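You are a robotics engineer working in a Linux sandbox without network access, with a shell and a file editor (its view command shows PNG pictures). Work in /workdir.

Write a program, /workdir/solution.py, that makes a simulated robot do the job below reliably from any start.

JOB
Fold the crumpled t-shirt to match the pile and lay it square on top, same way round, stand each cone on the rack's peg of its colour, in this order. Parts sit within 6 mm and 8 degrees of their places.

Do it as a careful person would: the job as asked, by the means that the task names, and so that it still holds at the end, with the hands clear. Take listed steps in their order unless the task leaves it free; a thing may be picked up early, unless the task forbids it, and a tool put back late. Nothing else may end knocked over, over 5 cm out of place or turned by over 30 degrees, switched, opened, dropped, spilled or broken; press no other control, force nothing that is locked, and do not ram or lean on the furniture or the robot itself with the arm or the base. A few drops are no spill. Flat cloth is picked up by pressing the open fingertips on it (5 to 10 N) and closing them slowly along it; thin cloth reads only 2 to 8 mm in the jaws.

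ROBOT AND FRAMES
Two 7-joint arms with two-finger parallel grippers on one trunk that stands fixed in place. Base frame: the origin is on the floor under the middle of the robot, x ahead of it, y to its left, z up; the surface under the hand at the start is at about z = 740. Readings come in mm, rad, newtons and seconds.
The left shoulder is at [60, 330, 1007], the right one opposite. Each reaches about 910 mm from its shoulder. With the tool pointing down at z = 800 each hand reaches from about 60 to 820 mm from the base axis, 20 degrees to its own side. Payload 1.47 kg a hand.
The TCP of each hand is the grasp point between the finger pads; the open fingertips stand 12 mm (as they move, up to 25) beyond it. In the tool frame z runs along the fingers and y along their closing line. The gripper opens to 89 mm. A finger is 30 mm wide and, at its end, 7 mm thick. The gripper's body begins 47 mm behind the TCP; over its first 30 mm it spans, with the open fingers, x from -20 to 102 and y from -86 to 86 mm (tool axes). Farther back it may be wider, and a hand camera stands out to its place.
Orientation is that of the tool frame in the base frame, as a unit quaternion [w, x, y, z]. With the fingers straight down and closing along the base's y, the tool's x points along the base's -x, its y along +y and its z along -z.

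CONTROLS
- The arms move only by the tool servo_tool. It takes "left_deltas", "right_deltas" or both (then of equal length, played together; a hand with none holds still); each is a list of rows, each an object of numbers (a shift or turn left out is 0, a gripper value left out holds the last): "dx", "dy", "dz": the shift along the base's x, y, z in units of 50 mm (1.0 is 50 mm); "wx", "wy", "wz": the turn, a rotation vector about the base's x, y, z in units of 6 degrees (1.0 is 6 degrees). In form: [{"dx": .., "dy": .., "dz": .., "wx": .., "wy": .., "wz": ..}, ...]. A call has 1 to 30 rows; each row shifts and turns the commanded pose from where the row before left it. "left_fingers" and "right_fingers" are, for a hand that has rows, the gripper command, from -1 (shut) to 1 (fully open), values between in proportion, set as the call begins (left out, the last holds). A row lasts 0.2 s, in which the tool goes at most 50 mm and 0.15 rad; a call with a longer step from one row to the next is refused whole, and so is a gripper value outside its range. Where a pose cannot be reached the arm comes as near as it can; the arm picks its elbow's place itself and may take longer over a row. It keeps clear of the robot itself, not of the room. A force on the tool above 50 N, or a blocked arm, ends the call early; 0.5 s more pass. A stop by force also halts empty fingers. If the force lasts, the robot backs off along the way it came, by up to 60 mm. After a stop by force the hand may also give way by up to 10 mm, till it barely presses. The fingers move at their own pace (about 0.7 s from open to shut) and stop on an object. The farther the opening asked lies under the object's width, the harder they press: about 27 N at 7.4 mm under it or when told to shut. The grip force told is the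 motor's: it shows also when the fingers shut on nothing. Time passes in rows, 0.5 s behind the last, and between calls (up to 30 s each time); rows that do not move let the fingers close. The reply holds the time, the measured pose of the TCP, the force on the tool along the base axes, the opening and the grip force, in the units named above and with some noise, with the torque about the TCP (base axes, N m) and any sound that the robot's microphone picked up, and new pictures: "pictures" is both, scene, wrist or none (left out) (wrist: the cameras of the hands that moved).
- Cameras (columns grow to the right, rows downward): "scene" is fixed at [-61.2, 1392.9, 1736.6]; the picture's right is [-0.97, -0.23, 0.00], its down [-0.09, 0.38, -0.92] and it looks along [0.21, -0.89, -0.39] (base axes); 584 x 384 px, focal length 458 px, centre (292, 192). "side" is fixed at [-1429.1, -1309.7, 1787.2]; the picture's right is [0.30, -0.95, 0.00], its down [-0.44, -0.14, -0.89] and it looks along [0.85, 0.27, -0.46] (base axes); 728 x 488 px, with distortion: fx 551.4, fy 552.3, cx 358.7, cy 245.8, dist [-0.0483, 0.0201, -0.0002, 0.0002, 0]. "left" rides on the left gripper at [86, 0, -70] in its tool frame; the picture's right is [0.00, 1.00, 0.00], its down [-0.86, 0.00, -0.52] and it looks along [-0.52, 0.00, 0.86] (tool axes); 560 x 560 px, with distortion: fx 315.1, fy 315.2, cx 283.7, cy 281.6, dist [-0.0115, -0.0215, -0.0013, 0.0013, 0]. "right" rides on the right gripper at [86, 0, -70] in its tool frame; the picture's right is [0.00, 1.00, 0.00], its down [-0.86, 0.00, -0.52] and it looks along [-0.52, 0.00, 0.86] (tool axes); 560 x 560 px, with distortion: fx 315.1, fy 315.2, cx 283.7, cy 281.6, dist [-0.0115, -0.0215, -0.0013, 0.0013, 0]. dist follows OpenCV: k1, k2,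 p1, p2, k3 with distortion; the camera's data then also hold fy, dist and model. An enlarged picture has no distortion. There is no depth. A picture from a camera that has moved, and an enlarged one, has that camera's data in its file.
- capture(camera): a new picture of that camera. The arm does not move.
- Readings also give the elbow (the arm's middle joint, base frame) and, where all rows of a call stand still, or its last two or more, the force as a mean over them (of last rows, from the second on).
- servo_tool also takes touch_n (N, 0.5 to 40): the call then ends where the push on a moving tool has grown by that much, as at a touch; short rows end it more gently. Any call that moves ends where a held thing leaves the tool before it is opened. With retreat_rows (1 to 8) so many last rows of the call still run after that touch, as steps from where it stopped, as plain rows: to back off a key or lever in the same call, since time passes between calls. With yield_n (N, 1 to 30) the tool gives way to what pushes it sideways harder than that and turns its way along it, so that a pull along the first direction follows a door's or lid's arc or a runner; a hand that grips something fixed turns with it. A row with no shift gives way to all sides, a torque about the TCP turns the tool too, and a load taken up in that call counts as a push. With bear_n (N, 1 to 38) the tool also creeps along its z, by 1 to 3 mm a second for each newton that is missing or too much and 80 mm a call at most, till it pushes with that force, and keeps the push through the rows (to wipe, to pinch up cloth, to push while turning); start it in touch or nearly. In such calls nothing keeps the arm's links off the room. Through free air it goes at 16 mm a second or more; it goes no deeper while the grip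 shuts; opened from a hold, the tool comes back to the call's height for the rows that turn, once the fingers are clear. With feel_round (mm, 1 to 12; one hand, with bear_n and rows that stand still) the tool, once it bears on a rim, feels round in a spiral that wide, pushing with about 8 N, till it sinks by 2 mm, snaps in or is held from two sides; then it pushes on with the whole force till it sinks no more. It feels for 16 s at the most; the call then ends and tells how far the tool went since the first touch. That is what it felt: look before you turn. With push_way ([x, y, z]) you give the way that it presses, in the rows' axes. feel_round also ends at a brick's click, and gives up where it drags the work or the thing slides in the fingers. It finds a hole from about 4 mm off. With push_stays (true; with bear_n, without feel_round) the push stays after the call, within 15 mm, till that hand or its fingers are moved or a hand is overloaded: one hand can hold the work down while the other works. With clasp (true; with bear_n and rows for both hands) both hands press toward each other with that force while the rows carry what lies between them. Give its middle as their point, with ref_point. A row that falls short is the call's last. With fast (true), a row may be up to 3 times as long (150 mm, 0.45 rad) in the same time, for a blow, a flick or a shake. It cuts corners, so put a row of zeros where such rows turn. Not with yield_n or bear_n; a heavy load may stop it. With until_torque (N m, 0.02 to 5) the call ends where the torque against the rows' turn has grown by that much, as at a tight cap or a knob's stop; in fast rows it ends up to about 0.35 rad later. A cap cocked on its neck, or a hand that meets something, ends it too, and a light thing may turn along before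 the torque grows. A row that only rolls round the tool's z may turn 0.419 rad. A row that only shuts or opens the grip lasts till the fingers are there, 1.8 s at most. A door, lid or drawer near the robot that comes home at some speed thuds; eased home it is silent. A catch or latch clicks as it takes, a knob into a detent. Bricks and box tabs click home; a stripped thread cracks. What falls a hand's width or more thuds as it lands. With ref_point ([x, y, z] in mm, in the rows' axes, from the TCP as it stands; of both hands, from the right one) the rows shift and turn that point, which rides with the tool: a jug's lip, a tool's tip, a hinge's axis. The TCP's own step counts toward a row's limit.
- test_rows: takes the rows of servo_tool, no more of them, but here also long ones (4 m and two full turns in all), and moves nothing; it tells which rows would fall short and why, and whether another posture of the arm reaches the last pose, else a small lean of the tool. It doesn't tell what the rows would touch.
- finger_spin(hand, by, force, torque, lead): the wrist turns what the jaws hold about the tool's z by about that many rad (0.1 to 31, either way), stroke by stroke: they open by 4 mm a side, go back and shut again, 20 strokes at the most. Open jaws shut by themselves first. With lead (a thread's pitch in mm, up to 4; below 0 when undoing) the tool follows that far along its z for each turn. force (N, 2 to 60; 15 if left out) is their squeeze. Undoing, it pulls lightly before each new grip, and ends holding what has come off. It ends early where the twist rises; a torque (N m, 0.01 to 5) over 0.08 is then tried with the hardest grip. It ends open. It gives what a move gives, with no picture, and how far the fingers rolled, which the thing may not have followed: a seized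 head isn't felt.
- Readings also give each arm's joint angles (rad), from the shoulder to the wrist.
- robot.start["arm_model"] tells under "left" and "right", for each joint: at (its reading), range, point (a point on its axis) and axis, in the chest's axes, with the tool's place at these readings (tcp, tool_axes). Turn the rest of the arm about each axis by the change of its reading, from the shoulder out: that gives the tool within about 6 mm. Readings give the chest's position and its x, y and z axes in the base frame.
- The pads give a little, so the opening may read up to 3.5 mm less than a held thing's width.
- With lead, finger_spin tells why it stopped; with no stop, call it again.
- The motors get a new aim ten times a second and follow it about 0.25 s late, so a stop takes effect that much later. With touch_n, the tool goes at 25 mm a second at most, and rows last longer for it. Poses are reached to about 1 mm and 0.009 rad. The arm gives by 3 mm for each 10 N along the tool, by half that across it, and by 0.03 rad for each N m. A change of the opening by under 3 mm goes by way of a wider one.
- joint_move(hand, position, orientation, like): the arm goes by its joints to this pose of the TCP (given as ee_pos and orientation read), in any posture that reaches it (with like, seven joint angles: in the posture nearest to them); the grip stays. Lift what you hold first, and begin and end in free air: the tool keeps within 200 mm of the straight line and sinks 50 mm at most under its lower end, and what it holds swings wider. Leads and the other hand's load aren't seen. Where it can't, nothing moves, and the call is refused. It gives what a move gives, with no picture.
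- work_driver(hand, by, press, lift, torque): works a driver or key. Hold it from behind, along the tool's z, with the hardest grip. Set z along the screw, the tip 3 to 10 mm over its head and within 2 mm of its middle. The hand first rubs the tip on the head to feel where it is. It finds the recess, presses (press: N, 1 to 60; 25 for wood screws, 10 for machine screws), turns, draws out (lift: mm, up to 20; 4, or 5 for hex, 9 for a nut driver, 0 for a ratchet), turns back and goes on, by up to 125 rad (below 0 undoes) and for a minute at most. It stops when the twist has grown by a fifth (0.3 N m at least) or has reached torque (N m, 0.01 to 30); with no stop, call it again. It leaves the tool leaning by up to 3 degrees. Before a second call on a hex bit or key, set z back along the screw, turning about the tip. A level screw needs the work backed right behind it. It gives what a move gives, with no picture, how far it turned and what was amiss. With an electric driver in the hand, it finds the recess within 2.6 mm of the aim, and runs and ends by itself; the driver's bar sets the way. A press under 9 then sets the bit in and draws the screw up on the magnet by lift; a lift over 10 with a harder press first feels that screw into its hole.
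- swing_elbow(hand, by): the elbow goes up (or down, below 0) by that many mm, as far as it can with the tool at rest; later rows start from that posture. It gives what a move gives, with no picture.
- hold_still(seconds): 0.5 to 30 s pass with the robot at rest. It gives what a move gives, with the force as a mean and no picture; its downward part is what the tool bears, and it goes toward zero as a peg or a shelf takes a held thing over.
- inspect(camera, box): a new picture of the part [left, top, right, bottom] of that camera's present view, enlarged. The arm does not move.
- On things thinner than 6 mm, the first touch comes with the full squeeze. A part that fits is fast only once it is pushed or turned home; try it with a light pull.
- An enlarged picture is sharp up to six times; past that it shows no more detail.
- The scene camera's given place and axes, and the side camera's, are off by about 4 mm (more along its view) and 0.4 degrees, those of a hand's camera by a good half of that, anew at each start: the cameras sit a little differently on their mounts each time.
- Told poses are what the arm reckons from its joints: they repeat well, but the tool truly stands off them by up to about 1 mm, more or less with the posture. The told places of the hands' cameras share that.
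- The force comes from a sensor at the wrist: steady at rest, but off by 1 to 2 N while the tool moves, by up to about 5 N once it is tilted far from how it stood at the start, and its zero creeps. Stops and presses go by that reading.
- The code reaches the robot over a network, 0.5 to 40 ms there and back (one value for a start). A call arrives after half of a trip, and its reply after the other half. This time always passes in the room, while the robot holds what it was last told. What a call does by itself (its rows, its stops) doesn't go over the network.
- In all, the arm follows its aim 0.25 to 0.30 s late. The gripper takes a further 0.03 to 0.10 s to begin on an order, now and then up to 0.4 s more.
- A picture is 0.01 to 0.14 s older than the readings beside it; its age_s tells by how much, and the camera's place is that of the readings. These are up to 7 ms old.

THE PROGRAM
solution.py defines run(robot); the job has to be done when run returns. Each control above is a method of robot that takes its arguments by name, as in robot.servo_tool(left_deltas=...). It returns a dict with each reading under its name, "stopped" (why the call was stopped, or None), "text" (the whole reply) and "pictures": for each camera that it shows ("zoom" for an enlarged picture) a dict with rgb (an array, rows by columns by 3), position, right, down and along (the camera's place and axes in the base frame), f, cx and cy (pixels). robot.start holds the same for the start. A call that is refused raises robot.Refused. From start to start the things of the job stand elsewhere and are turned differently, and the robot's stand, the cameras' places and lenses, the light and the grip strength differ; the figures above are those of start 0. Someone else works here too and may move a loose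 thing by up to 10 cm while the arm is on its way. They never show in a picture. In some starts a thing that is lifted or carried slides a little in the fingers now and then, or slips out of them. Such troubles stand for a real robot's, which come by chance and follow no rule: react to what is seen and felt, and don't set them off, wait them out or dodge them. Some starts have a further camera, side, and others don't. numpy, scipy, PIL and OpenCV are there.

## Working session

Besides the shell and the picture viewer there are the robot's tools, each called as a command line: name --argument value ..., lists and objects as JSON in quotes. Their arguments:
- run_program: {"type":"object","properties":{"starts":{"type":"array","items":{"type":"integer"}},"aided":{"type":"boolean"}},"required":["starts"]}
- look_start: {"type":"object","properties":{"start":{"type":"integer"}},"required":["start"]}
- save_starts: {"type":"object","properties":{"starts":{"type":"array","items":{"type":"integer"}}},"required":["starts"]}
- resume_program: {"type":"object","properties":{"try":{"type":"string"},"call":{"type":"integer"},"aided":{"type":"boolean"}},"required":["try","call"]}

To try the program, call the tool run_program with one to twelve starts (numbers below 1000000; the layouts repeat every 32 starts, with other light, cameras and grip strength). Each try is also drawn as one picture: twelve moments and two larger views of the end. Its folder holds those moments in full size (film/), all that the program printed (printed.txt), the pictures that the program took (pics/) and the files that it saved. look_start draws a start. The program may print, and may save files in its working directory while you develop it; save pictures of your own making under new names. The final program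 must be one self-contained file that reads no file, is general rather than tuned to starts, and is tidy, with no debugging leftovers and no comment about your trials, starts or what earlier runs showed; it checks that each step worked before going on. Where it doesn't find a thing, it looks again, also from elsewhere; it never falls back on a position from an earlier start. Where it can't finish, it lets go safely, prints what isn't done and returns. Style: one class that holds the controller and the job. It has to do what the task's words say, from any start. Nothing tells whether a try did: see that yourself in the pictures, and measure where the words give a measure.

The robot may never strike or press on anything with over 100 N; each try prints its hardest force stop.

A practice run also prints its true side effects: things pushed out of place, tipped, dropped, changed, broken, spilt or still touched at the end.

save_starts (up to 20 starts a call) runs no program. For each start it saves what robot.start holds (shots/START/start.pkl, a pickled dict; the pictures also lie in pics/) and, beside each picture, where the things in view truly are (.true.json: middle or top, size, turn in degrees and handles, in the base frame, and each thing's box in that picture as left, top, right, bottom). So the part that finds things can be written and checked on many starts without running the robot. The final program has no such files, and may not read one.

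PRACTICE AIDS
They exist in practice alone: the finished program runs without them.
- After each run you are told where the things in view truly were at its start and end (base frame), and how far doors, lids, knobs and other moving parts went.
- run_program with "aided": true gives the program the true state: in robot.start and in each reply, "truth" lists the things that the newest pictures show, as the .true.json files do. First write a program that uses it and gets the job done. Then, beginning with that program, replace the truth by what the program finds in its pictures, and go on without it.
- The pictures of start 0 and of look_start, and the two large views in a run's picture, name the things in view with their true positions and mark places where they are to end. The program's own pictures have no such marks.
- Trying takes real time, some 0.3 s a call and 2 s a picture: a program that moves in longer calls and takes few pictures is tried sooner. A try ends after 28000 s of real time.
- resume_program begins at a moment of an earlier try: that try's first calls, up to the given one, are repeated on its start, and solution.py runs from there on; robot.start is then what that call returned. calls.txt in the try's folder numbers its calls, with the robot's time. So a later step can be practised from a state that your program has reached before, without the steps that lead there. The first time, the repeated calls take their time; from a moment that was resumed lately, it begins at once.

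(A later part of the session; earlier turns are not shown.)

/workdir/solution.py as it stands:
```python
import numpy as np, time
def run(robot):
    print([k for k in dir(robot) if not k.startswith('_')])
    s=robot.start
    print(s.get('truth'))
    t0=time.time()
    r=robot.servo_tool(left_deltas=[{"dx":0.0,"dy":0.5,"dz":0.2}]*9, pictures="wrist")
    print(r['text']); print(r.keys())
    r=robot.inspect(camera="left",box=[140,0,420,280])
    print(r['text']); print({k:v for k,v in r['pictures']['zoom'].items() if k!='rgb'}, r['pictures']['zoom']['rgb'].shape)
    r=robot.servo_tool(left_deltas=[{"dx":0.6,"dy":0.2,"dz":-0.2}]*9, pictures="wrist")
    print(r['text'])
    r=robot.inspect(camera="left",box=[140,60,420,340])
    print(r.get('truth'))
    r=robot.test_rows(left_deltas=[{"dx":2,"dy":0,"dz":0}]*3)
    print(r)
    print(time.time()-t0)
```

View /workdir/dev/v.jpg

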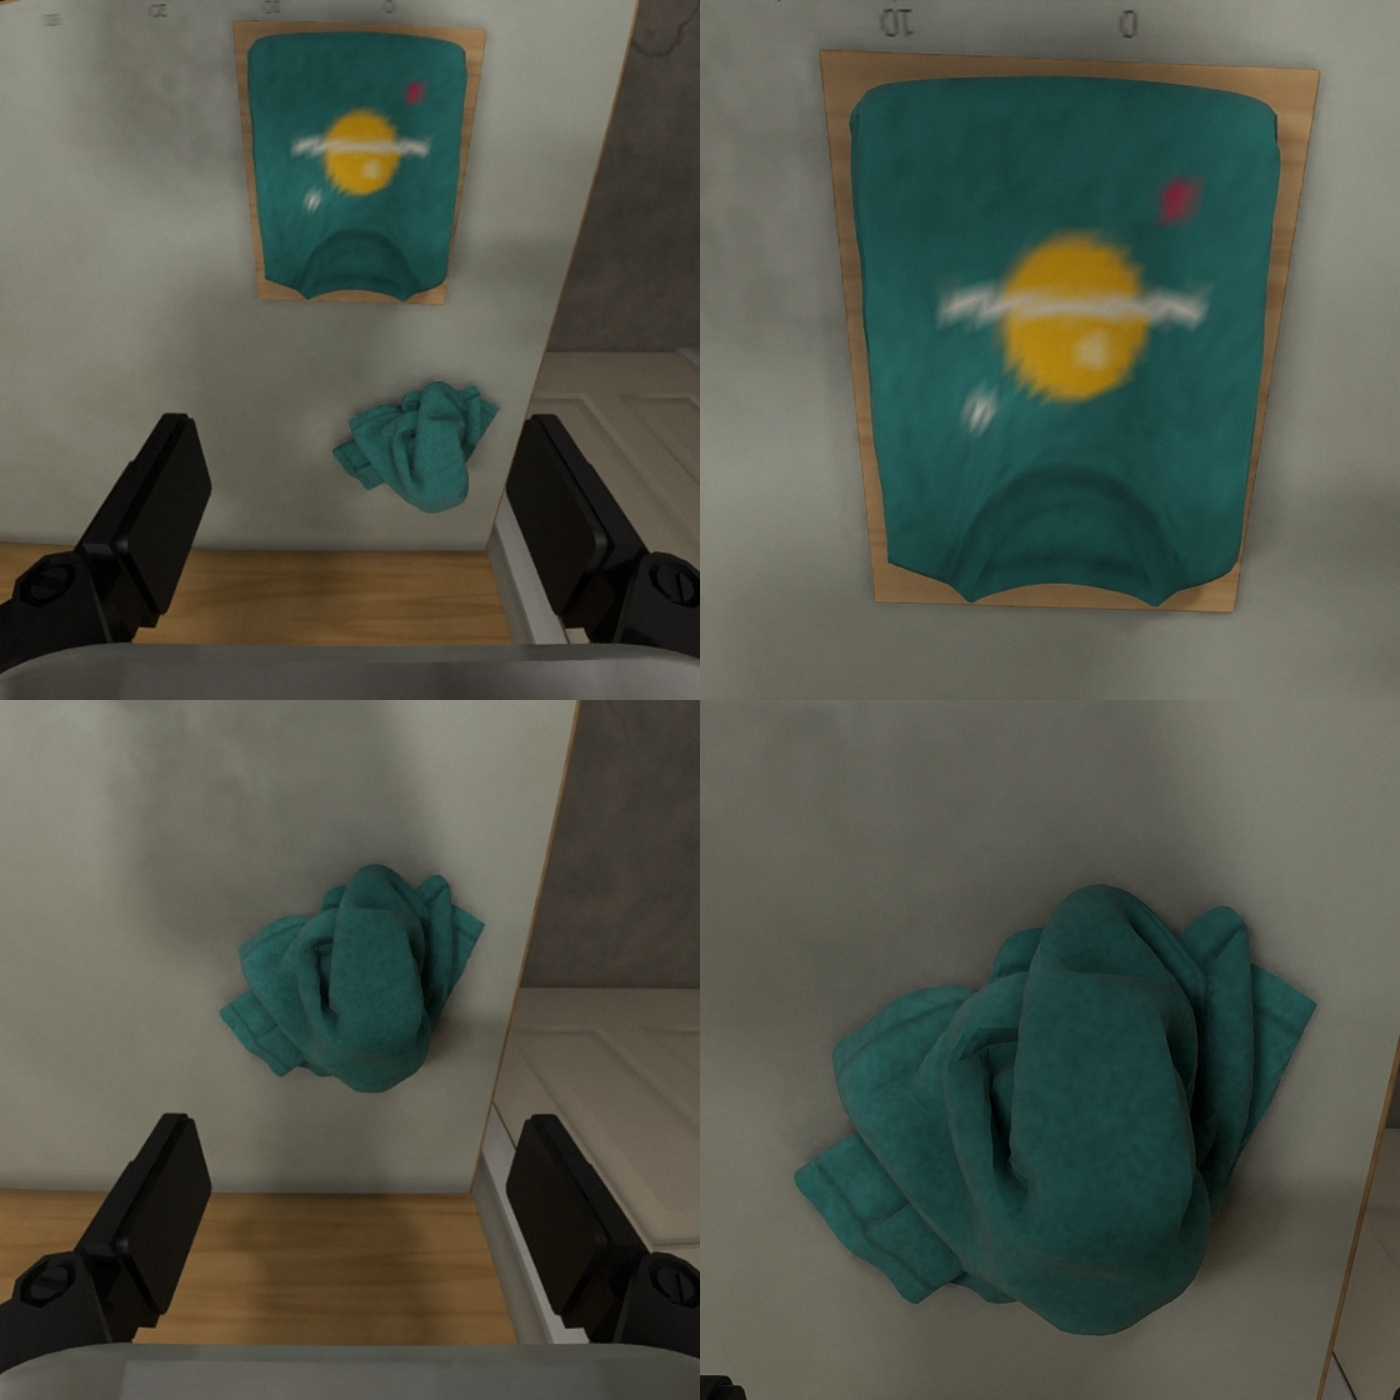

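View /workdir/runs/004_start0/film.png

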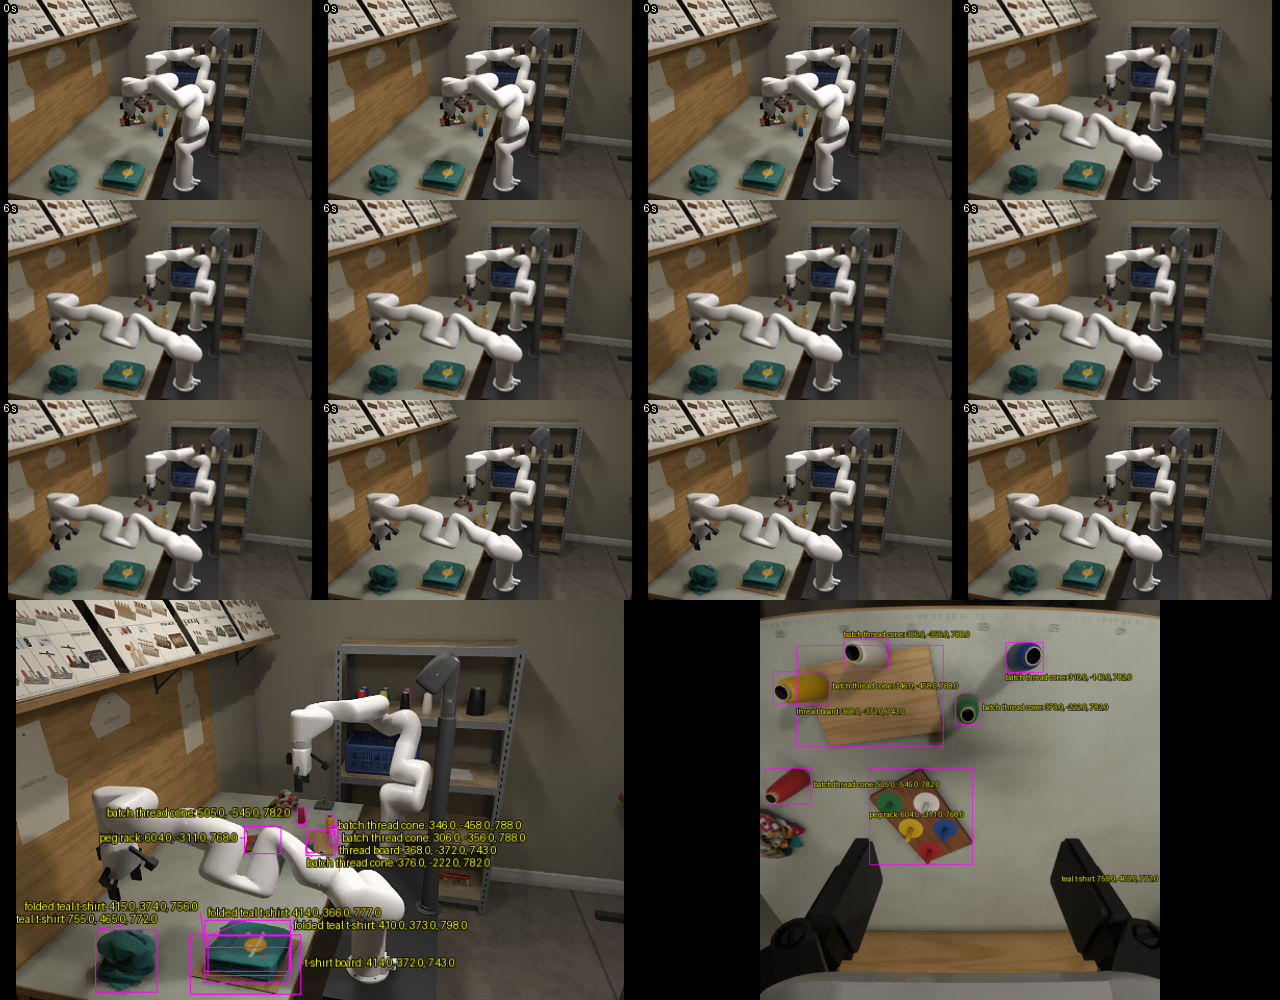

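```bash
mkdir -p /workdir/src /workdir/exp; cd /workdir; cat > src/10_base.py <<'E'
import math

import cv2
import numpy as np
from scipy import ndimage, optimize
from scipy.spatial.transform import Rotation

HANDS = ("left", "right")
SIDE = {"left": 1.0, "right": -1.0}
SHOULDER = {"left": np.array([60.0, 330.0, 1007.0]), "right": np.array([60.0, -330.0, 1007.0])}
TOOL_DOWN = np.diag([-1.0, 1.0, -1.0])
FULL_OPEN = 89.0
TABLE = 740.0


def unit(v):
    v = np.asarray(v, float)
    return v / max(np.linalg.norm(v), 1e-9)


def heading(angle):
    return np.array([math.cos(angle), math.sin(angle)])


def bearing(v):
    return math.atan2(v[1], v[0])


def wrap(angle):
    return (angle + math.pi) % (2 * math.pi) - math.pi


def tip_length(opening):
    """How far the fingertips stand beyond the TCP at this opening."""
    return math.sqrt(55.0 ** 2 - (opening / 2 - 9.0) ** 2) - 30.0


def tool_axes(pose):
    """A pose is x, y, z, the yaw of the tool and the lean of its fingers toward x and y."""
    lean = Rotation.from_rotvec([pose[5], -pose[4], 0.0])
    return (lean * Rotation.from_rotvec([0.0, 0.0, pose[3]])).as_matrix() @ TOOL_DOWN


def tip_pose(point, yaw, lean=(0.0, 0.0), opening=0.0):
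    """The pose that puts the middle between the fingertips at a point."""
    pose = np.array([*point, yaw, *lean], float)
    pose[:3] -= tool_axes(pose)[:, 2] * tip_length(opening)
    return pose


def shifted(pose, dx=0.0, dy=0.0, dz=0.0):
    return pose + np.array([dx, dy, dz, 0.0, 0.0, 0.0])


class Job:
    def __init__(self, robot):
        self.robot = robot
        self.state = dict(robot.start)

    # ---- motion ----

    def call(self, control, **arguments):
        reply = getattr(self.robot, control)(**arguments)
        self.state.update(reply)
        return reply

    def axes(self, hand):
        w, x, y, z = self.state[hand + "_orientation"]
        return Rotation.from_quat([x, y, z, w]).as_matrix()

    def opening(self, hand):
        return float(self.state[hand + "_gripper_width"])

    def pose(self, hand):
        axes = self.axes(hand)
        along = axes[:, 2]
        lean = unit(along[:2]) * math.atan2(np.linalg.norm(along[:2]), -along[2])
        upright = Rotation.from_rotvec([lean[1], -lean[0], 0.0]).as_matrix().T @ axes
        yaw = bearing(-upright[:, 0])
        position = np.array(self.state[hand + "_ee_pos"], float)
        expected = bearing(position - SHOULDER[hand]) + SIDE[hand] * (self.state[hand + "_joint angles"][6] + math.pi)
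        return np.array([*position, expected + wrap(yaw - expected), *lean])

    def tip(self, hand):
        return self.pose(hand)[:3] + self.axes(hand)[:, 2] * tip_length(self.opening(hand))

    def rows(self, paths, speed, turn=0.13):
        """Rows that take each hand through its poses, all hands passing their n-th poses together."""
        last = {hand: self.pose(hand) for hand in paths}
        rows = {hand: [] for hand in paths}
        for leg in zip(*paths.values()):
            count = 1
            for hand, goal in zip(paths, leg):
                change = goal - last[hand]
                angle = abs(change[3]) + np.linalg.norm(change[4:])
                count = max(count, math.ceil(np.linalg.norm(change[:3]) / (0.2 * speed)), math.ceil(angle / turn))
            for hand, goal in zip(paths, leg):
                poses = np.linspace(last[hand], goal, count + 1)
                for a, b in zip(poses, poses[1:]):
                    spin = Rotation.from_matrix(tool_axes(b) @ tool_axes(a).T).as_rotvec(degrees=True) / 6.0
                    values = [*(b[:3] - a[:3]) / 50.0, *spin]
                    rows[hand].append(dict(zip(("dx", "dy", "dz", "wx", "wy", "wz"), map(float, values))))
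                last[hand] = np.array(goal, float)
        return rows

    def move(self, paths, speed=240.0, fingers=None, rest=0, pictures="none", **options):
        paths = {hand: np.atleast_2d(path) for hand, path in paths.items()}
        rows = self.rows(paths, speed, 0.4 if options.get("fast") else 0.14)
        rows = {hand: own + [{"dx": 0.0}] * rest for hand, own in rows.items()}
        count = len(next(iter(rows.values())))
        for first in range(0, count, 30):
            arguments = {hand + "_deltas": own[first:first + 30] for hand, own in rows.items()}
            for hand, opening in (fingers or {}).items():
                arguments[hand + "_fingers"] = float(np.clip(2 * opening / FULL_OPEN - 1, -1, 1))
            reply = self.call("servo_tool", pictures=pictures if first + 30 >= count else "none", **arguments, **options)
            if reply["stopped"]:
                break
        return reply

    def grip(self, fingers, rows=1, **options):
        arguments = {hand + "_deltas": [{"dx": 0.0}] * rows for hand in fingers}
        for hand, opening in fingers.items():
            arguments[hand + "_fingers"] = float(np.clip(2 * opening / FULL_OPEN - 1, -1, 1))
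        return self.call("servo_tool", **arguments, **options)

E
cat > exp/dbg.py <<'E'

import time as _time
_T0 = _time.time()
_call = Job.call
def _dbg_call(self, control, **a):
    t = _time.time()
    r = _call(self, control, **a)
    self.ncall = getattr(self, 'ncall', 0) + 1
    if control != 'test_rows':
        n = max([len(v) for k, v in a.items() if k.endswith('deltas')] + [0])
        s = '#%d %s n%d t%.1f real%.1f' % (self.ncall, control[:5], n, self.state['time'], _time.time() - t)
        for h in HANDS:
            if h + '_deltas' in a or a.get('hand') == h:
                p = self.pose(h)
                s += ' | %s %s y%.0f l%.0f,%.0f w%.1f F%s' % (h[0].upper(), np.round(p[:3], 1).tolist(), *np.degrees(p[3:]), self.opening(h), np.round(self.state[h + '_ft_force'], 1).tolist())
        extra = [l for l in r['text'].split('\n') if not l.startswith(('time', 'left_', 'right_', 'chest', 'left joints', 'right joints')) and 'it has an f' not in l]
        print(s, 'STOP ' + str(r['stopped']) if r['stopped'] else '', extra or '', flush=True)
    return r
Job.call = _dbg_call
def truth(j, name='teal t-shirt'):
    for t in j.state.get('truth', []):
        if t['name'] == name:
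            return t
E
cat > build.sh <<'E'
#!/bin/bash
# usage: build.sh exp/tail.py   (development build)  |  build.sh final
cd /workdir
if [ "$1" = final ]; then cat src/*.py > solution.py; else cat src/[0-8]*.py exp/dbg.py "$@" > solution.py; fi
python3 -m py_compile solution.py && echo built; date
E
chmod +x build.sh
cat > exp/e1.py <<'E'
def run(robot):
    j = Job(robot)
    t = truth(j)
    c = np.array(t['centre']); s = np.array(t['own_corners'][2])
    inward = unit((c - s)[:2])
    p = s[:2] + inward * 15
    yaw = bearing(inward) + math.pi / 2
    lean = unit(p - SHOULDER['left'][:2]) * 0.3
    P = tip_pose([*p, TABLE + 8], yaw, lean, 40)
    Q = shifted(P, dz=160)
    j.move({'left': Q}, fingers={'left': 40}, pictures='wrist')
    j.move({'left': P})
    j.grip({'left': 40}, rows=3, bear_n=7, pictures='wrist')
    j.grip({'left': 25}, rows=2, bear_n=7)
    j.grip({'left': 10}, rows=2, bear_n=7)
    j.grip({'left': 0}, rows=3, bear_n=7, pictures='wrist')
    j.move({'left': shifted(j.pose('left'), dz=100)}, pictures='both')
    H = tip_pose([550, 100, 1350], yaw, (0.9, -0.5))
    M = (H + j.pose('left')) / 2; M[:3] = [680, 250, 1200]
    j.move({'left': [M, H]}, pictures='both')
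    print(truth(j))
    j.call('hold_still', seconds=2)
    j.call('capture', camera='side')
    print(truth(j))
E
./build.sh exp/e1.py
```

```text
built
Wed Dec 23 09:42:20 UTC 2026
```

run_program --starts '[0]' --aided true

```text
start 0: the program ran to its end; ended at 20 s after 10 calls; force stops 0; side effects: child tee is still touched; picture: runs/005_start0/film.png
truly, at the start (base frame, mm): teal t-shirt middle [755.0, 465.0, 772.0], its own corners (two of the hem, then the upper outer ends) [[677.0, 475.0, 741.0], [749.0, 470.0, 741.0], [786.0, 359.0, 741.0], [715.0, 550.0, 741.0]], the middle of its top edge [834.0, 428.0, 745.0], 21% lying open; peg rack middle [604.0, -311.0, 768.0], turned -151.0 degrees; batch thread cone middle [505.0, -545.0, 782.0], turned -40.0 degrees; batch thread cone middle [346.0, -458.0, 788.0], turned 17.0 degrees; batch thread cone middle [376.0, -222.0, 782.0], turned 9.0 degrees; batch thread cone middle [310.0, -146.0, 782.0], turned -31.0 degrees; batch thread cone middle [306.0, -356.0, 788.0], turned -132.0 degrees; folded teal t-shirt middle [410.0, 373.0, 798.0], turned -91.0 degrees; folded teal t-shirt middle [414.0, 366.0, 777.0], turned -90.0 degrees; folded teal t-shirt middle [415.0, 374.0, 756.0], turned -93.0 degrees; t-shirt board middle [414.0, 372.0, 743.0], turned -92.0 degrees; thread board middle [368.0, -372.0, 743.0], turned -83.0 degrees
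truly, at the end (base frame, mm): teal t-shirt middle [569.0, 102.0, 1120.0], its own corners (two of the hem, then the upper outer ends) [[539.0, 123.0, 910.0], [608.0, 68.0, 1067.0], [552.0, 89.0, 1342.0], [614.0, 90.0, 920.0]], the middle of its top edge [524.0, 83.0, 1128.0], 10% lying open; peg rack middle [604.0, -311.0, 768.0], turned -151.0 degrees; batch thread cone middle [505.0, -545.0, 782.0], turned -40.0 degrees; batch thread cone middle [346.0, -458.0, 788.0], turned 17.0 degrees; batch thread cone middle [376.0, -222.0, 782.0], turned 9.0 degrees; batch thread cone middle [310.0, -146.0, 782.0], turned -31.0 degrees; batch thread cone middle [306.0, -356.0, 788.0], turned -132.0 degrees; thread board middle [368.0, -372.0, 743.0], turned -83.0 degrees
truly, parts that move: mailer left front ear turns from 90 (shut) to 0 (open) degrees: -0 at the start, -0 to -0 on the way, -0 at the end
#1 servo n27 t6.0 real7.3 | L [775.3, 372.9, 931.2] y196 l17,1 w39.6 F[0.1, -0.7, -0.1]  
#2 servo n4 t7.3 real6.1 | L [775.9, 373.0, 771.7] y196 l17,1 w40.0 F[1.1, -0.1, 6.3]  
#3 servo n3 t8.4 real9.4 | L [776.5, 373.6, 771.4] y196 l17,1 w40.0 F[-1.4, -0.2, 6.1]  
#4 servo n2 t9.8 real9.2 | L [776.8, 375.3, 772.1] y196 l17,1 w24.0 F[-1.2, 1.2, 7.3]  
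#5 servo n2 t11.5 real12.5 | L [777.3, 375.2, 771.6] y196 l17,1 w7.2 F[-1.0, 1.1, 7.3]  
#6 servo n3 t12.8 real13.8 | L [777.9, 374.2, 771.5] y197 l18,2 w2.8 F[-0.5, 0.4, 7.0]  
#7 servo n3 t13.9 real11.5 | L [776.2, 373.5, 864.9] y197 l17,2 w2.8 F[0.3, 0.0, -0.5]  
#8 servo n14 t17.3 real24.6 | L [532.2, 110.2, 1364.1] y196 l52,-29 w2.4 F[0.7, -1.1, -1.2]  
{'name': 'teal t-shirt', 'centre': [559.0, 85.0, 1120.0], 'corners': [[497.0, 122.0, 984.0], [504.0, 36.0, 1055.0], [587.0, 11.0, 976.0], [575.0, 148.0, 1010.0]], 'top_z': 1370.0, 'own_corners': [[531.0, 97.0, 910.0], [585.0, 39.0, 1069.0], [552.0, 89.0, 1342.0], [591.0, 53.0, 921.0]], 'lies_open': 0.1, 'neck': [508.0, 73.0, 1133.0]}
#9 hold_ n0 t19.8 real14.0  
#10 captu n0 t19.8 real1.5  ['taken']
{'name': 'teal t-shirt', 'centre': [569.0, 102.0, 1120.0], 'corners': [[515.0, 157.0, 973.0], [535.0, 46.0, 1089.0], [623.0, 52.0, 975.0], [566.0, 177.0, 994.0]], 'top_z': 1370.0, 'own_corners': [[539.0, 123.0, 910.0], [608.0, 67.0, 1067.0], [552.0, 89.0, 1342.0], [614.0, 89.0, 920.0]], 'lies_open': 0.1, 'neck': [524.0, 83.0, 1128.0]}
```

```bash
cd /workdir; d=$(ls -d runs/* | tail -1); cat $d/printed.txt; ls $d/pics | grep png
```

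```text
#1 servo n27 t6.0 real7.3 | L [775.3, 372.9, 931.2] y196 l17,1 w39.6 F[0.1, -0.7, -0.1]  
#2 servo n4 t7.3 real6.1 | L [775.9, 373.0, 771.7] y196 l17,1 w40.0 F[1.1, -0.1, 6.3]  
#3 servo n3 t8.4 real9.4 | L [776.5, 373.6, 771.4] y196 l17,1 w40.0 F[-1.4, -0.2, 6.1]  
#4 servo n2 t9.8 real9.2 | L [776.8, 375.3, 772.1] y196 l17,1 w24.0 F[-1.2, 1.2, 7.3]  
#5 servo n2 t11.5 real12.5 | L [777.3, 375.2, 771.6] y196 l17,1 w7.2 F[-1.0, 1.1, 7.3]  
#6 servo n3 t12.8 real13.8 | L [777.9, 374.2, 771.5] y197 l18,2 w2.8 F[-0.5, 0.4, 7.0]  
#7 servo n3 t13.9 real11.5 | L [776.2, 373.5, 864.9] y197 l17,2 w2.8 F[0.3, 0.0, -0.5]  
#8 servo n14 t17.3 real24.6 | L [532.2, 110.2, 1364.1] y196 l52,-29 w2.4 F[0.7, -1.1, -1.2]  
{'name': 'teal t-shirt', 'centre': [559.0, 85.0, 1120.0], 'corners': [[497.0, 122.0, 984.0], [504.0, 36.0, 1055.0], [587.0, 11.0, 976.0], [575.0, 148.0, 1010.0]], 'top_z': 1370.0, 'own_corners': [[531.0, 97.0, 910.0], [585.0, 39.0, 1069.0], [552.0, 89.0, 1342.0], [591.0, 53.0, 921.0]], 'lies_open': 0.1, 'neck': [508.0, 73.0, 1133.0]}
#9 hold_ n0 t19.8 real14.0  
#10 captu n0 t19.8 real1.5  ['taken']
{'name': 'teal t-shirt', 'centre': [569.0, 102.0, 1120.0], 'corners': [[515.0, 157.0, 973.0], [535.0, 46.0, 1089.0], [623.0, 52.0, 975.0], [566.0, 177.0, 994.0]], 'top_z': 1370.0, 'own_corners': [[539.0, 123.0, 910.0], [608.0, 67.0, 1067.0], [552.0, 89.0, 1342.0], [614.0, 89.0, 920.0]], 'lies_open': 0.1, 'neck': [524.0, 83.0, 1128.0]}
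000_left.png
000_right.png
000_scene.png
000_side.png
001_left.png
004_left.png
008_left.png
009_left.png
009_scene.png
010_left.png
010_scene.png
012_side.png
```

```bash
cd /workdir; cat > dev/sheet.py <<'E'
import sys,cv2,numpy as np,glob,os
# sheet.py RUN cols size name...   -> dev/v.jpg
run=sys.argv[1]
if run=='last': run=sorted(glob.glob('/workdir/runs/*'))[-1]
elif not os.path.isdir(run): run=glob.glob('/workdir/runs/'+run+'*')[0]
cols=int(sys.argv[2]); size=int(sys.argv[3]); ims=[]
for n in sys.argv[4:]:
    fs=sorted(glob.glob(f'{run}/pics/{n}.png')+glob.glob(f'{run}/{n}.png')+glob.glob(f'{run}/{n}.jpg')+glob.glob(f'{run}/files/{n}.*g'))
    for f in fs:
        im=cv2.imread(f); s=size/max(im.shape[:2]); im=cv2.resize(im,None,fx=s,fy=s,interpolation=cv2.INTER_AREA if s<1 else cv2.INTER_CUBIC)
        cv2.putText(im,os.path.basename(f)[:-4],(3,14),0,0.5,(0,255,255),1); ims.append(im)
h=max(i.shape[0] for i in ims); w=max(i.shape[1] for i in ims)
rows=-(-len(ims)//cols); out=np.zeros((rows*h,cols*w,3),np.uint8)
for k,i in enumerate(ims): out[k//cols*h:k//cols*h+i.shape[0],k%cols*w:k%cols*w+i.shape[1]]=i
cv2.imwrite('/workdir/dev/v.jpg',out,[1,90]); print(run,len(ims),out.shape)
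E
python3 dev/sheet.py last 3 480 001_left 004_left 008_left 009_left 010_scene 012_side
```

```text
/workdir/runs/005_start0 6 (960, 1440, 3)
```

View /workdir/dev/v.jpg

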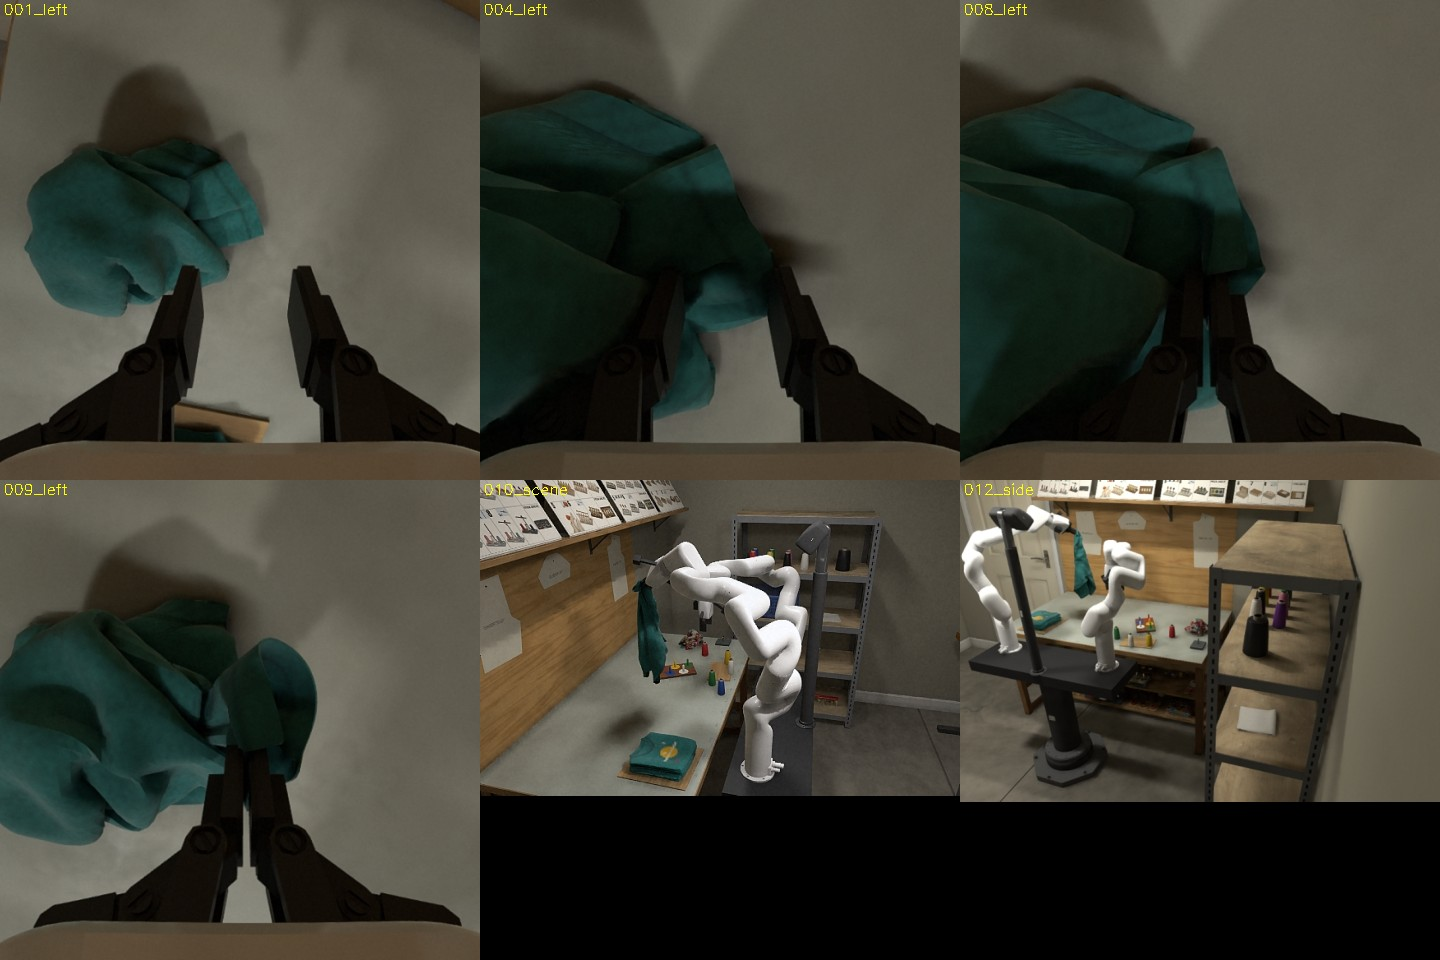

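```bash
cd /workdir; cat > exp/e2.py <<'E'
def near_yaw(j, hand, yaw, p, period=math.pi):
    mid = bearing(np.array(p[:2]) - SHOULDER[hand][:2]) + SIDE[hand] * math.pi
    return mid + (yaw - mid + period / 2) % period - period / 2

def lean_for(hand, p):
    v = np.array(p[:2]) - SHOULDER[hand][:2]
    return unit(v) * float(np.clip((np.linalg.norm(v) - 660) / 220, 0, 0.7))

def pinch(j, spots, w=40, steps=(0,)):
    P = {h: tip_pose([*p, TABLE + 6], near_yaw(j, h, a + math.pi / 2, p), lean_for(h, p), w) for h, (p, a) in spots.items()}
    j.move({h: [np.r_[P[h][:2], 930, P[h][3:]], P[h]] for h in P}, fingers={h: w for h in P})
    j.grip({h: w for h in P}, rows=2, bear_n=7)
    for s in steps:
        j.grip({h: s for h in P}, rows=3, bear_n=7)

def look(j, hand, x, y, z=1150):
    yaw = SIDE[hand] * math.pi
    j.move({hand: [x, y, z, yaw, 0.5, 0]}, fingers={hand: 89}, pictures='wrist')

def run(robot):
    j = Job(robot)
    t = truth(j)
    pile = np.array(truth(j, 'folded teal t-shirt')['centre'])
    yc = pile[1] - 300
    c = np.array(t['centre']); s = np.array(t['own_corners'][2])
    inward = unit((c - s)[:2])
    j.move({'right': [400, min(yc - 350, -300), 1080, -math.pi, 0, 0], 'left': [450, j.pose('left')[1], 1050, math.pi, 0, 0]})
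    pinch(j, {'left': (s[:2] + inward * 15, bearing(inward))})
    P = j.pose('left')
    goal = np.array([620, yc - 60])
    j.move({'left': [shifted(P, dz=25), tip_pose([*goal, TABLE + 25], P[3] - 0.3, lean_for('left', goal)), tip_pose([*goal, TABLE + 10], P[3] - 0.3, lean_for('left', goal))]})
    j.grip({'left': 40})
    P = j.pose('left')
    j.move({'left': [shifted(P, dz=150), [600, yc + 200, 1120, math.pi, 0.4, 0]]}, fingers={'left': 89}, pictures='both')
    t = truth(j); print(t)
    c = np.array(t['centre']); a = np.array(t['own_corners'][2]); b = np.array(t['own_corners'][3])
    ia = unit((c - a)[:2]); ib = unit((c - b)[:2])
    pinch(j, {'right': (a[:2] + ia * 15, bearing(ia)), 'left': (b[:2] + ib * 15, bearing(ib))})
    j.move({h: shifted(j.pose(h), dz=120) for h in HANDS}, pictures='both')
    def both(x, z, span, lean=0.0):
        return {h: tip_pose([x, yc + SIDE[h] * span / 2, z], SIDE[h] * math.pi, (lean, -SIDE[h] * 0.3)) for h in HANDS}
    j.move(both(420, 1150, 370), pictures='scene', rest=2)
    print(truth(j))
    j.move(both(420, 1150, 400), pictures='both', rest=3)
    print(truth(j))
    w = [both(300, 1130, 400), both(300, 1030, 400), both(660, 770, 400, 0.3), both(700, 752, 400, 0.3)]
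    j.move({h: [k[h] for k in w] for h in HANDS}, pictures='scene')
    j.grip({h: 40 for h in HANDS})
    j.move({'right': [shifted(j.pose('right'), dz=100), [450, yc - 330, 1080, -math.pi, 0, 0]], 'left': [shifted(j.pose('left'), dz=100), [590, yc, 1120, math.pi, 0.5, 0]]}, fingers={'left': 89}, pictures='both')
    print(truth(j))
E
./build.sh exp/e2.py
```

```text
built
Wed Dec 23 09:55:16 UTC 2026
```

run_program --starts '[0,13]' --aided true

```text
start 0: the program ran to its end; ended at 45 s after 16 calls; force stops 0; side effects: none; picture: runs/006_start0/film.png
truly, at the start (base frame, mm): teal t-shirt middle [755.0, 465.0, 772.0], its own corners (two of the hem, then the upper outer ends) [[677.0, 475.0, 741.0], [749.0, 470.0, 741.0], [786.0, 359.0, 741.0], [715.0, 550.0, 741.0]], the middle of its top edge [834.0, 428.0, 745.0], 21% lying open; peg rack middle [604.0, -311.0, 768.0], turned -151.0 degrees; batch thread cone middle [505.0, -545.0, 782.0], turned -40.0 degrees; batch thread cone middle [346.0, -458.0, 788.0], turned 17.0 degrees; batch thread cone middle [376.0, -222.0, 782.0], turned 9.0 degrees; batch thread cone middle [310.0, -146.0, 782.0], turned -31.0 degrees; batch thread cone middle [306.0, -356.0, 788.0], turned -132.0 degrees; folded teal t-shirt middle [410.0, 373.0, 798.0], turned -91.0 degrees; folded teal t-shirt middle [414.0, 366.0, 777.0], turned -90.0 degrees; folded teal t-shirt middle [415.0, 374.0, 756.0], turned -93.0 degrees; t-shirt board middle [414.0, 372.0, 743.0], turned -92.0 degrees; thread board middle [368.0, -372.0, 743.0], turned -83.0 degrees
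truly, at the end (base frame, mm): teal t-shirt middle [599.0, 48.0, 749.0], its own corners (two of the hem, then the upper outer ends) [[375.0, 164.0, 742.0], [453.0, -89.0, 746.0], [716.0, -145.0, 741.0], [680.0, 283.0, 741.0]], the middle of its top edge [607.0, 57.0, 742.0], 69% lying open; peg rack middle [604.0, -311.0, 768.0], turned -151.0 degrees; batch thread cone middle [505.0, -545.0, 782.0], turned -40.0 degrees; batch thread cone middle [346.0, -458.0, 788.0], turned 17.0 degrees; batch thread cone middle [376.0, -222.0, 782.0], turned 9.0 degrees; batch thread cone middle [310.0, -146.0, 782.0], turned -31.0 degrees; batch thread cone middle [306.0, -356.0, 788.0], turned -132.0 degrees; thread board middle [368.0, -372.0, 743.0], turned -83.0 degrees
truly, parts that move: mailer left front ear turns from 90 (shut) to 0 (open) degrees: -0 at the start, -0 to -0 on the way, -0 at the end; mailer front wall turns from 90 (shut) to 0 (open) degrees: 0 at the start, 0 to 0 on the way, 0 at the end; mailer right front ear turns from 90 (shut) to 0 (open) degrees: -0 at the start, -0 to -0 on the way, -0 at the end
1.0, 366.0, 742.0]], 'lies_open': 0.42, 'neck': [760.0, 112.0, 742.0]}
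#8 servo n13 t25.9 real9.6 | L [794.8, 352.8, 772.5] y144 l22,1 w40.0 F[-0.1, -1.5, 5.7] | R [610.3, 3.8, 770.0] y-201 l-0,-0 w40.0 F[0.1, -0.4, -0.4]  
#9 servo n2 t26.8 real6.5 | L [795.3, 352.9, 771.5] y144 l22,1 w40.0 F[-0.5, -1.7, 5.4] | R [611.3, 4.7, 767.0] y-201 l0,-0 w40.0 F[-1.0, -0.9, 4.0]  
#10 servo n3 t29.4 real21.5 | L [795.9, 353.9, 769.6] y144 l21,1 w1.6 F[-1.4, -0.6, 7.0] | R [612.3, 5.7, 767.5] y-202 l0,0 w4.4 F[1.1, 0.9, 6.6]  
#11 servo n3 t31.2 real31.0 | L [794.7, 355.3, 884.5] y144 l21,1 w2.0 F[0.0, -0.7, -0.2] | R [610.4, 3.3, 881.1] y-201 l-0,-0 w4.0 F[0.1, -0.4, -0.5]  
#12 servo n13 t35.2 real49.0 | L [419.6, 264.9, 1173.4] y180 l0,-17 w1.6 F[0.2, -0.2, -0.4] | R [420.0, -118.6, 1173.7] y-180 l0,17 w4.0 F[0.0, -0.6, -0.7]  
{'name': 'teal t-shirt', 'centre': [412.0, 54.0, 1029.0], 'corners': [[388.0, 266.0, 1153.0], [397.0, -112.0, 1150.0], [459.0, -116.0, 1152.0], [416.0, 263.0, 1143.0]], 'top_z': 1164.0, 'own_corners': [[379.0, 178.0, 826.0], [450.0, -58.0, 879.0], [424.0, -111.0, 1148.0], [406.0, 268.0, 1134.0]], 'lies_open': 0.2, 'neck': [437.0, 51.0, 1016.0]}
#13 servo n4 t36.5 real18.7 | L [420.3, 279.7, 1173.3] y180 l-0,-17 w1.6 F[0.1, -0.2, -0.4] | R [420.6, -133.4, 1173.3] y-180 l-0,17 w4.0 F[0.2, 0.0, -0.9]  
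{'name': 'teal t-shirt', 'centre': [413.0, 53.0, 1040.0], 'corners': [[389.0, 280.0, 1152.0], [397.0, -127.0, 1150.0], [459.0, -131.0, 1151.0], [416.0, 277.0, 1142.0]], 'top_z': 1167.0, 'own_corners': [[399.0, 177.0, 833.0], [455.0, -70.0, 887.0], [424.0, -126.0, 1147.0], [407.0, 281.0, 1132.0]], 'lies_open': 0.19, 'neck': [437.0, 54.0, 1031.0]}
#14 servo n17 t40.6 real54.5 | L [691.6, 281.0, 774.3] y180 l17,-17 w2.0 F[-0.2, -0.4, 0.1] | R [691.4, -135.2, 773.8] y-180 l17,17 w4.0 F[0.0, -0.7, -0.3]  
#15 servo n1 t41.7 real11.7 | L [692.3, 281.4, 774.1] y180 l17,-17 w40.0 F[0.1, -0.4, 0.0] | R [692.5, -134.8, 774.7] y-180 l17,17 w40.0 F[0.4, -0.8, -0.6]  
#16 servo n11 t45.2 real23.7 | L [590.7, 72.7, 1120.1] y180 l28,-0 w88.8 F[0.1, -0.5, 0.1] | R [450.3, -256.6, 1079.7] y-180 l0,-0 w40.0 F[-0.3, -0.3, -0.3]  
{'name': 'teal t-shirt', 'centre': [599.0, 48.0, 749.0], 'corners': [[375.0, 164.0, 742.0], [434.0, -101.0, 755.0], [744.0, -136.0, 747.0], [694.0, 277.0, 744.0]], 'top_z': 784.0, 'own_corners': [[375.0, 164.0, 742.0], [453.0, -89.0, 746.0], [716.0, -145.0, 741.0], [680.0, 283.0, 741.0]], 'lies_open': 0.69, 'neck': [607.0, 57.0, 742.0]}

start 13: the program ran to its end; ended at 47 s after 16 calls; force stops 0; side effects: none; picture: runs/006_start13/film.png
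truly, at the start (base frame, mm): teal t-shirt middle [691.0, 151.0, 772.0], its own corners (two of the hem, then the upper outer ends) [[613.0, 135.0, 741.0], [684.0, 153.0, 741.0], [753.0, 60.0, 741.0], [626.0, 219.0, 741.0]], the middle of its top edge [777.0, 139.0, 745.0], 21% lying open; peg rack middle [598.0, -675.0, 768.0], turned 176.0 degrees; batch thread cone middle [448.0, -535.0, 786.0], turned 112.0 degrees; batch thread cone middle [370.0, -838.0, 782.0], turned -174.0 degrees; batch thread cone middle [349.0, -487.0, 756.0], turned 7.0 degrees; batch thread cone middle [565.0, -524.0, 782.0], turned 112.0 degrees; batch thread cone middle [522.0, -853.0, 782.0], turned 33.0 degrees; folded teal t-shirt middle [417.0, 111.0, 798.0], turned -83.0 degrees; folded teal t-shirt middle [424.0, 110.0, 777.0], turned -82.0 degrees; folded teal t-shirt middle [422.0, 112.0, 756.0], turned -84.0 degrees; t-shirt board middle [422.0, 110.0, 743.0], turned -83.0 degrees; thread board middle [382.0, -656.0, 743.0], turned -90.0 degrees
truly, at the end (base frame, mm): teal t-shirt middle [606.0, -217.0, 748.0], its own corners (two of the hem, then the upper outer ends) [[390.0, -112.0, 742.0], [458.0, -357.0, 743.0], [701.0, -399.0, 749.0], [702.0, 19.0, 744.0]], the middle of its top edge [595.0, -200.0, 743.0], 66% lying open; peg rack middle [598.0, -675.0, 768.0], turned 176.0 degrees; batch thread cone middle [448.0, -535.0, 786.0], turned 112.0 degrees; batch thread cone middle [370.0, -838.0, 782.0], turned -174.0 degrees; batch thread cone middle [349.0, -487.0, 756.0], turned 7.0 degrees; batch thread cone middle [565.0, -524.0, 782.0], turned 112.0 degrees; batch thread cone middle [522.0, -853.0, 782.0], turned 33.0 degrees; thread board middle [382.0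, -656.0, 743.0], turned -90.0 degrees
truly, parts that move: mailer front wall turns from 90 (shut) to 0 (open) degrees: 0 at the start, 0 to 0 on the way, 0 at the end; mailer right front ear turns from 90 (shut) to 0 (open) degrees: -0 at the start, -0 to -0 on the way, -0 at the end; mailer right outer wall turns from 90 (shut) to 0 (open) degrees: 0 at the start, 0 to 0 on the way, 0 at the end; mailer right inner wall turns from 90 (shut) to 0 (open) degrees: 0 at the start, 0 to 0 on the way, 0 at the end
, 3.0] | R [655.8, -236.5, 770.7] y-182 l0,-0 w40.4 F[-0.2, -0.3, 1.7]  
#9 servo n2 t27.1 real10.2 | L [738.2, 129.4, 768.8] y158 l13,-4 w40.0 F[-1.7, -0.2, 5.6] | R [656.2, -236.3, 769.3] y-182 l0,0 w40.4 F[-1.3, 0.1, 4.7]  
#10 servo n3 t33.1 real97.2 | L [738.8, 128.0, 769.2] y157 l13,-4 w4.0 F[-1.2, -1.5, 7.9] | R [656.9, -234.8, 769.1] y-182 l1,-0 w4.8 F[-0.8, 1.4, 7.1]  
#11 servo n3 t34.5 real20.6 | L [738.2, 129.5, 885.3] y157 l13,-4 w3.6 F[-0.3, -0.2, 0.2] | R [655.6, -236.7, 885.1] y-182 l0,-0 w4.4 F[-0.3, 0.4, -0.5]  
#12 servo n12 t37.5 real39.7 | L [420.2, 3.5, 1171.5] y180 l-1,-17 w3.6 F[-0.2, -0.5, -0.2] | R [419.7, -380.7, 1172.2] y-180 l-0,17 w4.4 F[-0.2, 0.3, -0.7]  
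{'name': 'teal t-shirt', 'centre': [409.0, -213.0, 1046.0], 'corners': [[384.0, 5.0, 1131.0], [386.0, -382.0, 1150.0], [458.0, -378.0, 1157.0], [434.0, -2.0, 1141.0]], 'top_z': 1170.0, 'own_corners': [[403.0, -107.0, 841.0], [442.0, -330.0, 908.0], [419.0, -374.0, 1152.0], [420.0, -4.0, 1143.0]], 'lies_open': 0.2, 'neck': [444.0, -207.0, 1016.0]}
#13 servo n4 t38.9 real19.2 | L [419.9, 18.1, 1173.3] y180 l0,-17 w3.6 F[-0.2, -0.8, -0.5] | R [420.2, -396.1, 1173.6] y-180 l-0,17 w4.4 F[-0.4, 0.6, -0.3]  
{'name': 'teal t-shirt', 'centre': [409.0, -214.0, 1057.0], 'corners': [[387.0, 18.0, 1136.0], [387.0, -397.0, 1143.0], [458.0, -393.0, 1159.0], [434.0, 12.0, 1143.0]], 'top_z': 1171.0, 'own_corners': [[392.0, -107.0, 853.0], [451.0, -325.0, 915.0], [420.0, -389.0, 1153.0], [420.0, 11.0, 1145.0]], 'lies_open': 0.2, 'neck': [445.0, -200.0, 1027.0]}
#14 servo n17 t42.9 real37.7 | L [692.3, 18.2, 775.0] y180 l17,-17 w3.6 F[0.1, -0.6, 0.4] | R [692.7, -396.2, 774.5] y-180 l17,17 w4.4 F[-0.5, -0.2, 0.1]  
#15 servo n1 t44.1 real7.5 | L [692.7, 19.0, 774.4] y180 l17,-17 w39.6 F[-0.3, -0.5, -0.1] | R [692.6, -396.2, 775.1] y-180 l17,17 w39.2 F[0.0, 0.0, 2.1]  
#16 servo n11 t47.0 real10.3 | L [595.5, -175.3, 1103.6] y180 l28,-1 w88.8 F[0.0, -0.1, -0.4] | R [449.8, -519.1, 1079.2] y-180 l0,-0 w39.6 F[-0.4, 0.1, -0.3]  ['left hand out of reach, approached as far as the arm can: row 11 (row 11: the arm is stretched; short by 23.0 mm and 0.017 rad)']
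{'name': 'teal t-shirt', 'centre': [606.0, -217.0, 748.0], 'corners': [[390.0, -112.0, 742.0], [455.0, -378.0, 748.0], [749.0, -384.0, 749.0], [709.0, 15.0, 751.0]], 'top_z': 768.0, 'own_corners': [[390.0, -112.0, 742.0], [458.0, -357.0, 743.0], [701.0, -399.0, 749.0], [702.0, 19.0, 744.0]], 'lies_open': 0.66, 'neck': [595.0, -200.0, 743.0]}
```

```bash
cd /workdir; for d in $(ls -d runs/* | tail -2); do echo $d; ls $d/pics | grep png | tr '\n' ' '; done
```

```text
runs/006_start0
000_left.png 000_right.png 000_scene.png 000_side.png 009_left.png 009_scene.png 014_left.png 014_right.png 014_scene.png 015_scene.png 016_left.png 016_right.png 016_scene.png 017_scene.png 019_left.png 019_right.png 019_scene.png runs/006_start13
000_left.png 000_right.png 000_scene.png 000_side.png 009_left.png 009_scene.png 014_left.png 014_right.png 014_scene.png 015_scene.png 016_left.png 016_right.png 016_scene.png 017_scene.png 019_left.png 019_right.png 019_scene.png 
```

```bash
cd /workdir; cut -c1-150 runs/006_start0/printed.txt | head -9; python3 dev/sheet.py 006_start0 3 500 009_left 014_left 014_right 016_scene 017_scene 019_left; cp dev/v.jpg dev/v1.jpg; python3 dev/sheet.py 006_start13 3 500 009_left 016_scene 019_left; python3 -c "
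import cv2,numpy as np
cv2.imwrite('dev/v.jpg',np.vstack([cv2.imread('dev/v1.jpg'),cv2.imread('dev/v.jpg')]))"
```

```text
#1 servo n23 t5.2 real7.2 | L [449.6, 148.8, 1048.6] y180 l0,-0 w88.8 F[0.0, 0.1, 0.2] | R [401.0, -300.3, 1080.4] y-180 l0,0 w88.8 F[0.2, -0.1, -0.3]
#2 servo n13 t8.3 real9.7 | L [776.4, 373.4, 771.5] y196 l16,1 w40.0 F[0.4, -0.1, 5.6]  
#3 servo n2 t9.2 real11.4 | L [776.4, 373.7, 771.3] y196 l16,1 w40.0 F[-0.8, -0.1, 5.8]  
#4 servo n3 t15.1 real80.2 | L [777.3, 374.7, 771.1] y196 l16,1 w3.2 F[-0.1, 0.6, 6.0]  
#5 servo n11 t18.0 real38.5 | L [619.1, 11.3, 769.3] y179 l-0,-0 w2.8 F[0.0, 0.1, 0.7]  
#6 servo n1 t19.1 real6.7 | L [619.0, 11.3, 769.3] y179 l-0,-0 w40.0 F[0.1, -0.2, 0.3]  
#7 servo n11 t22.6 real13.9 | L [600.1, 271.7, 1120.0] y180 l23,0 w88.8 F[0.2, -0.3, 0.1]  
{'name': 'teal t-shirt', 'centre': [683.0, 189.0, 755.0], 'corners': [[654.0, 333.0, 747.0], [598.0, -19.0, 750.0], [737.0, 59.0, 742.0], [808.0, 377.
#8 servo n13 t25.9 real9.6 | L [794.8, 352.8, 772.5] y144 l22,1 w40.0 F[-0.1, -1.5, 5.7] | R [610.3, 3.8, 770.0] y-201 l-0,-0 w40.0 F[0.1, -0.4, -0.4]
/workdir/runs/006_start0 6 (1000, 1500, 3)
/workdir/runs/006_start13 3 (500, 1500, 3)
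```

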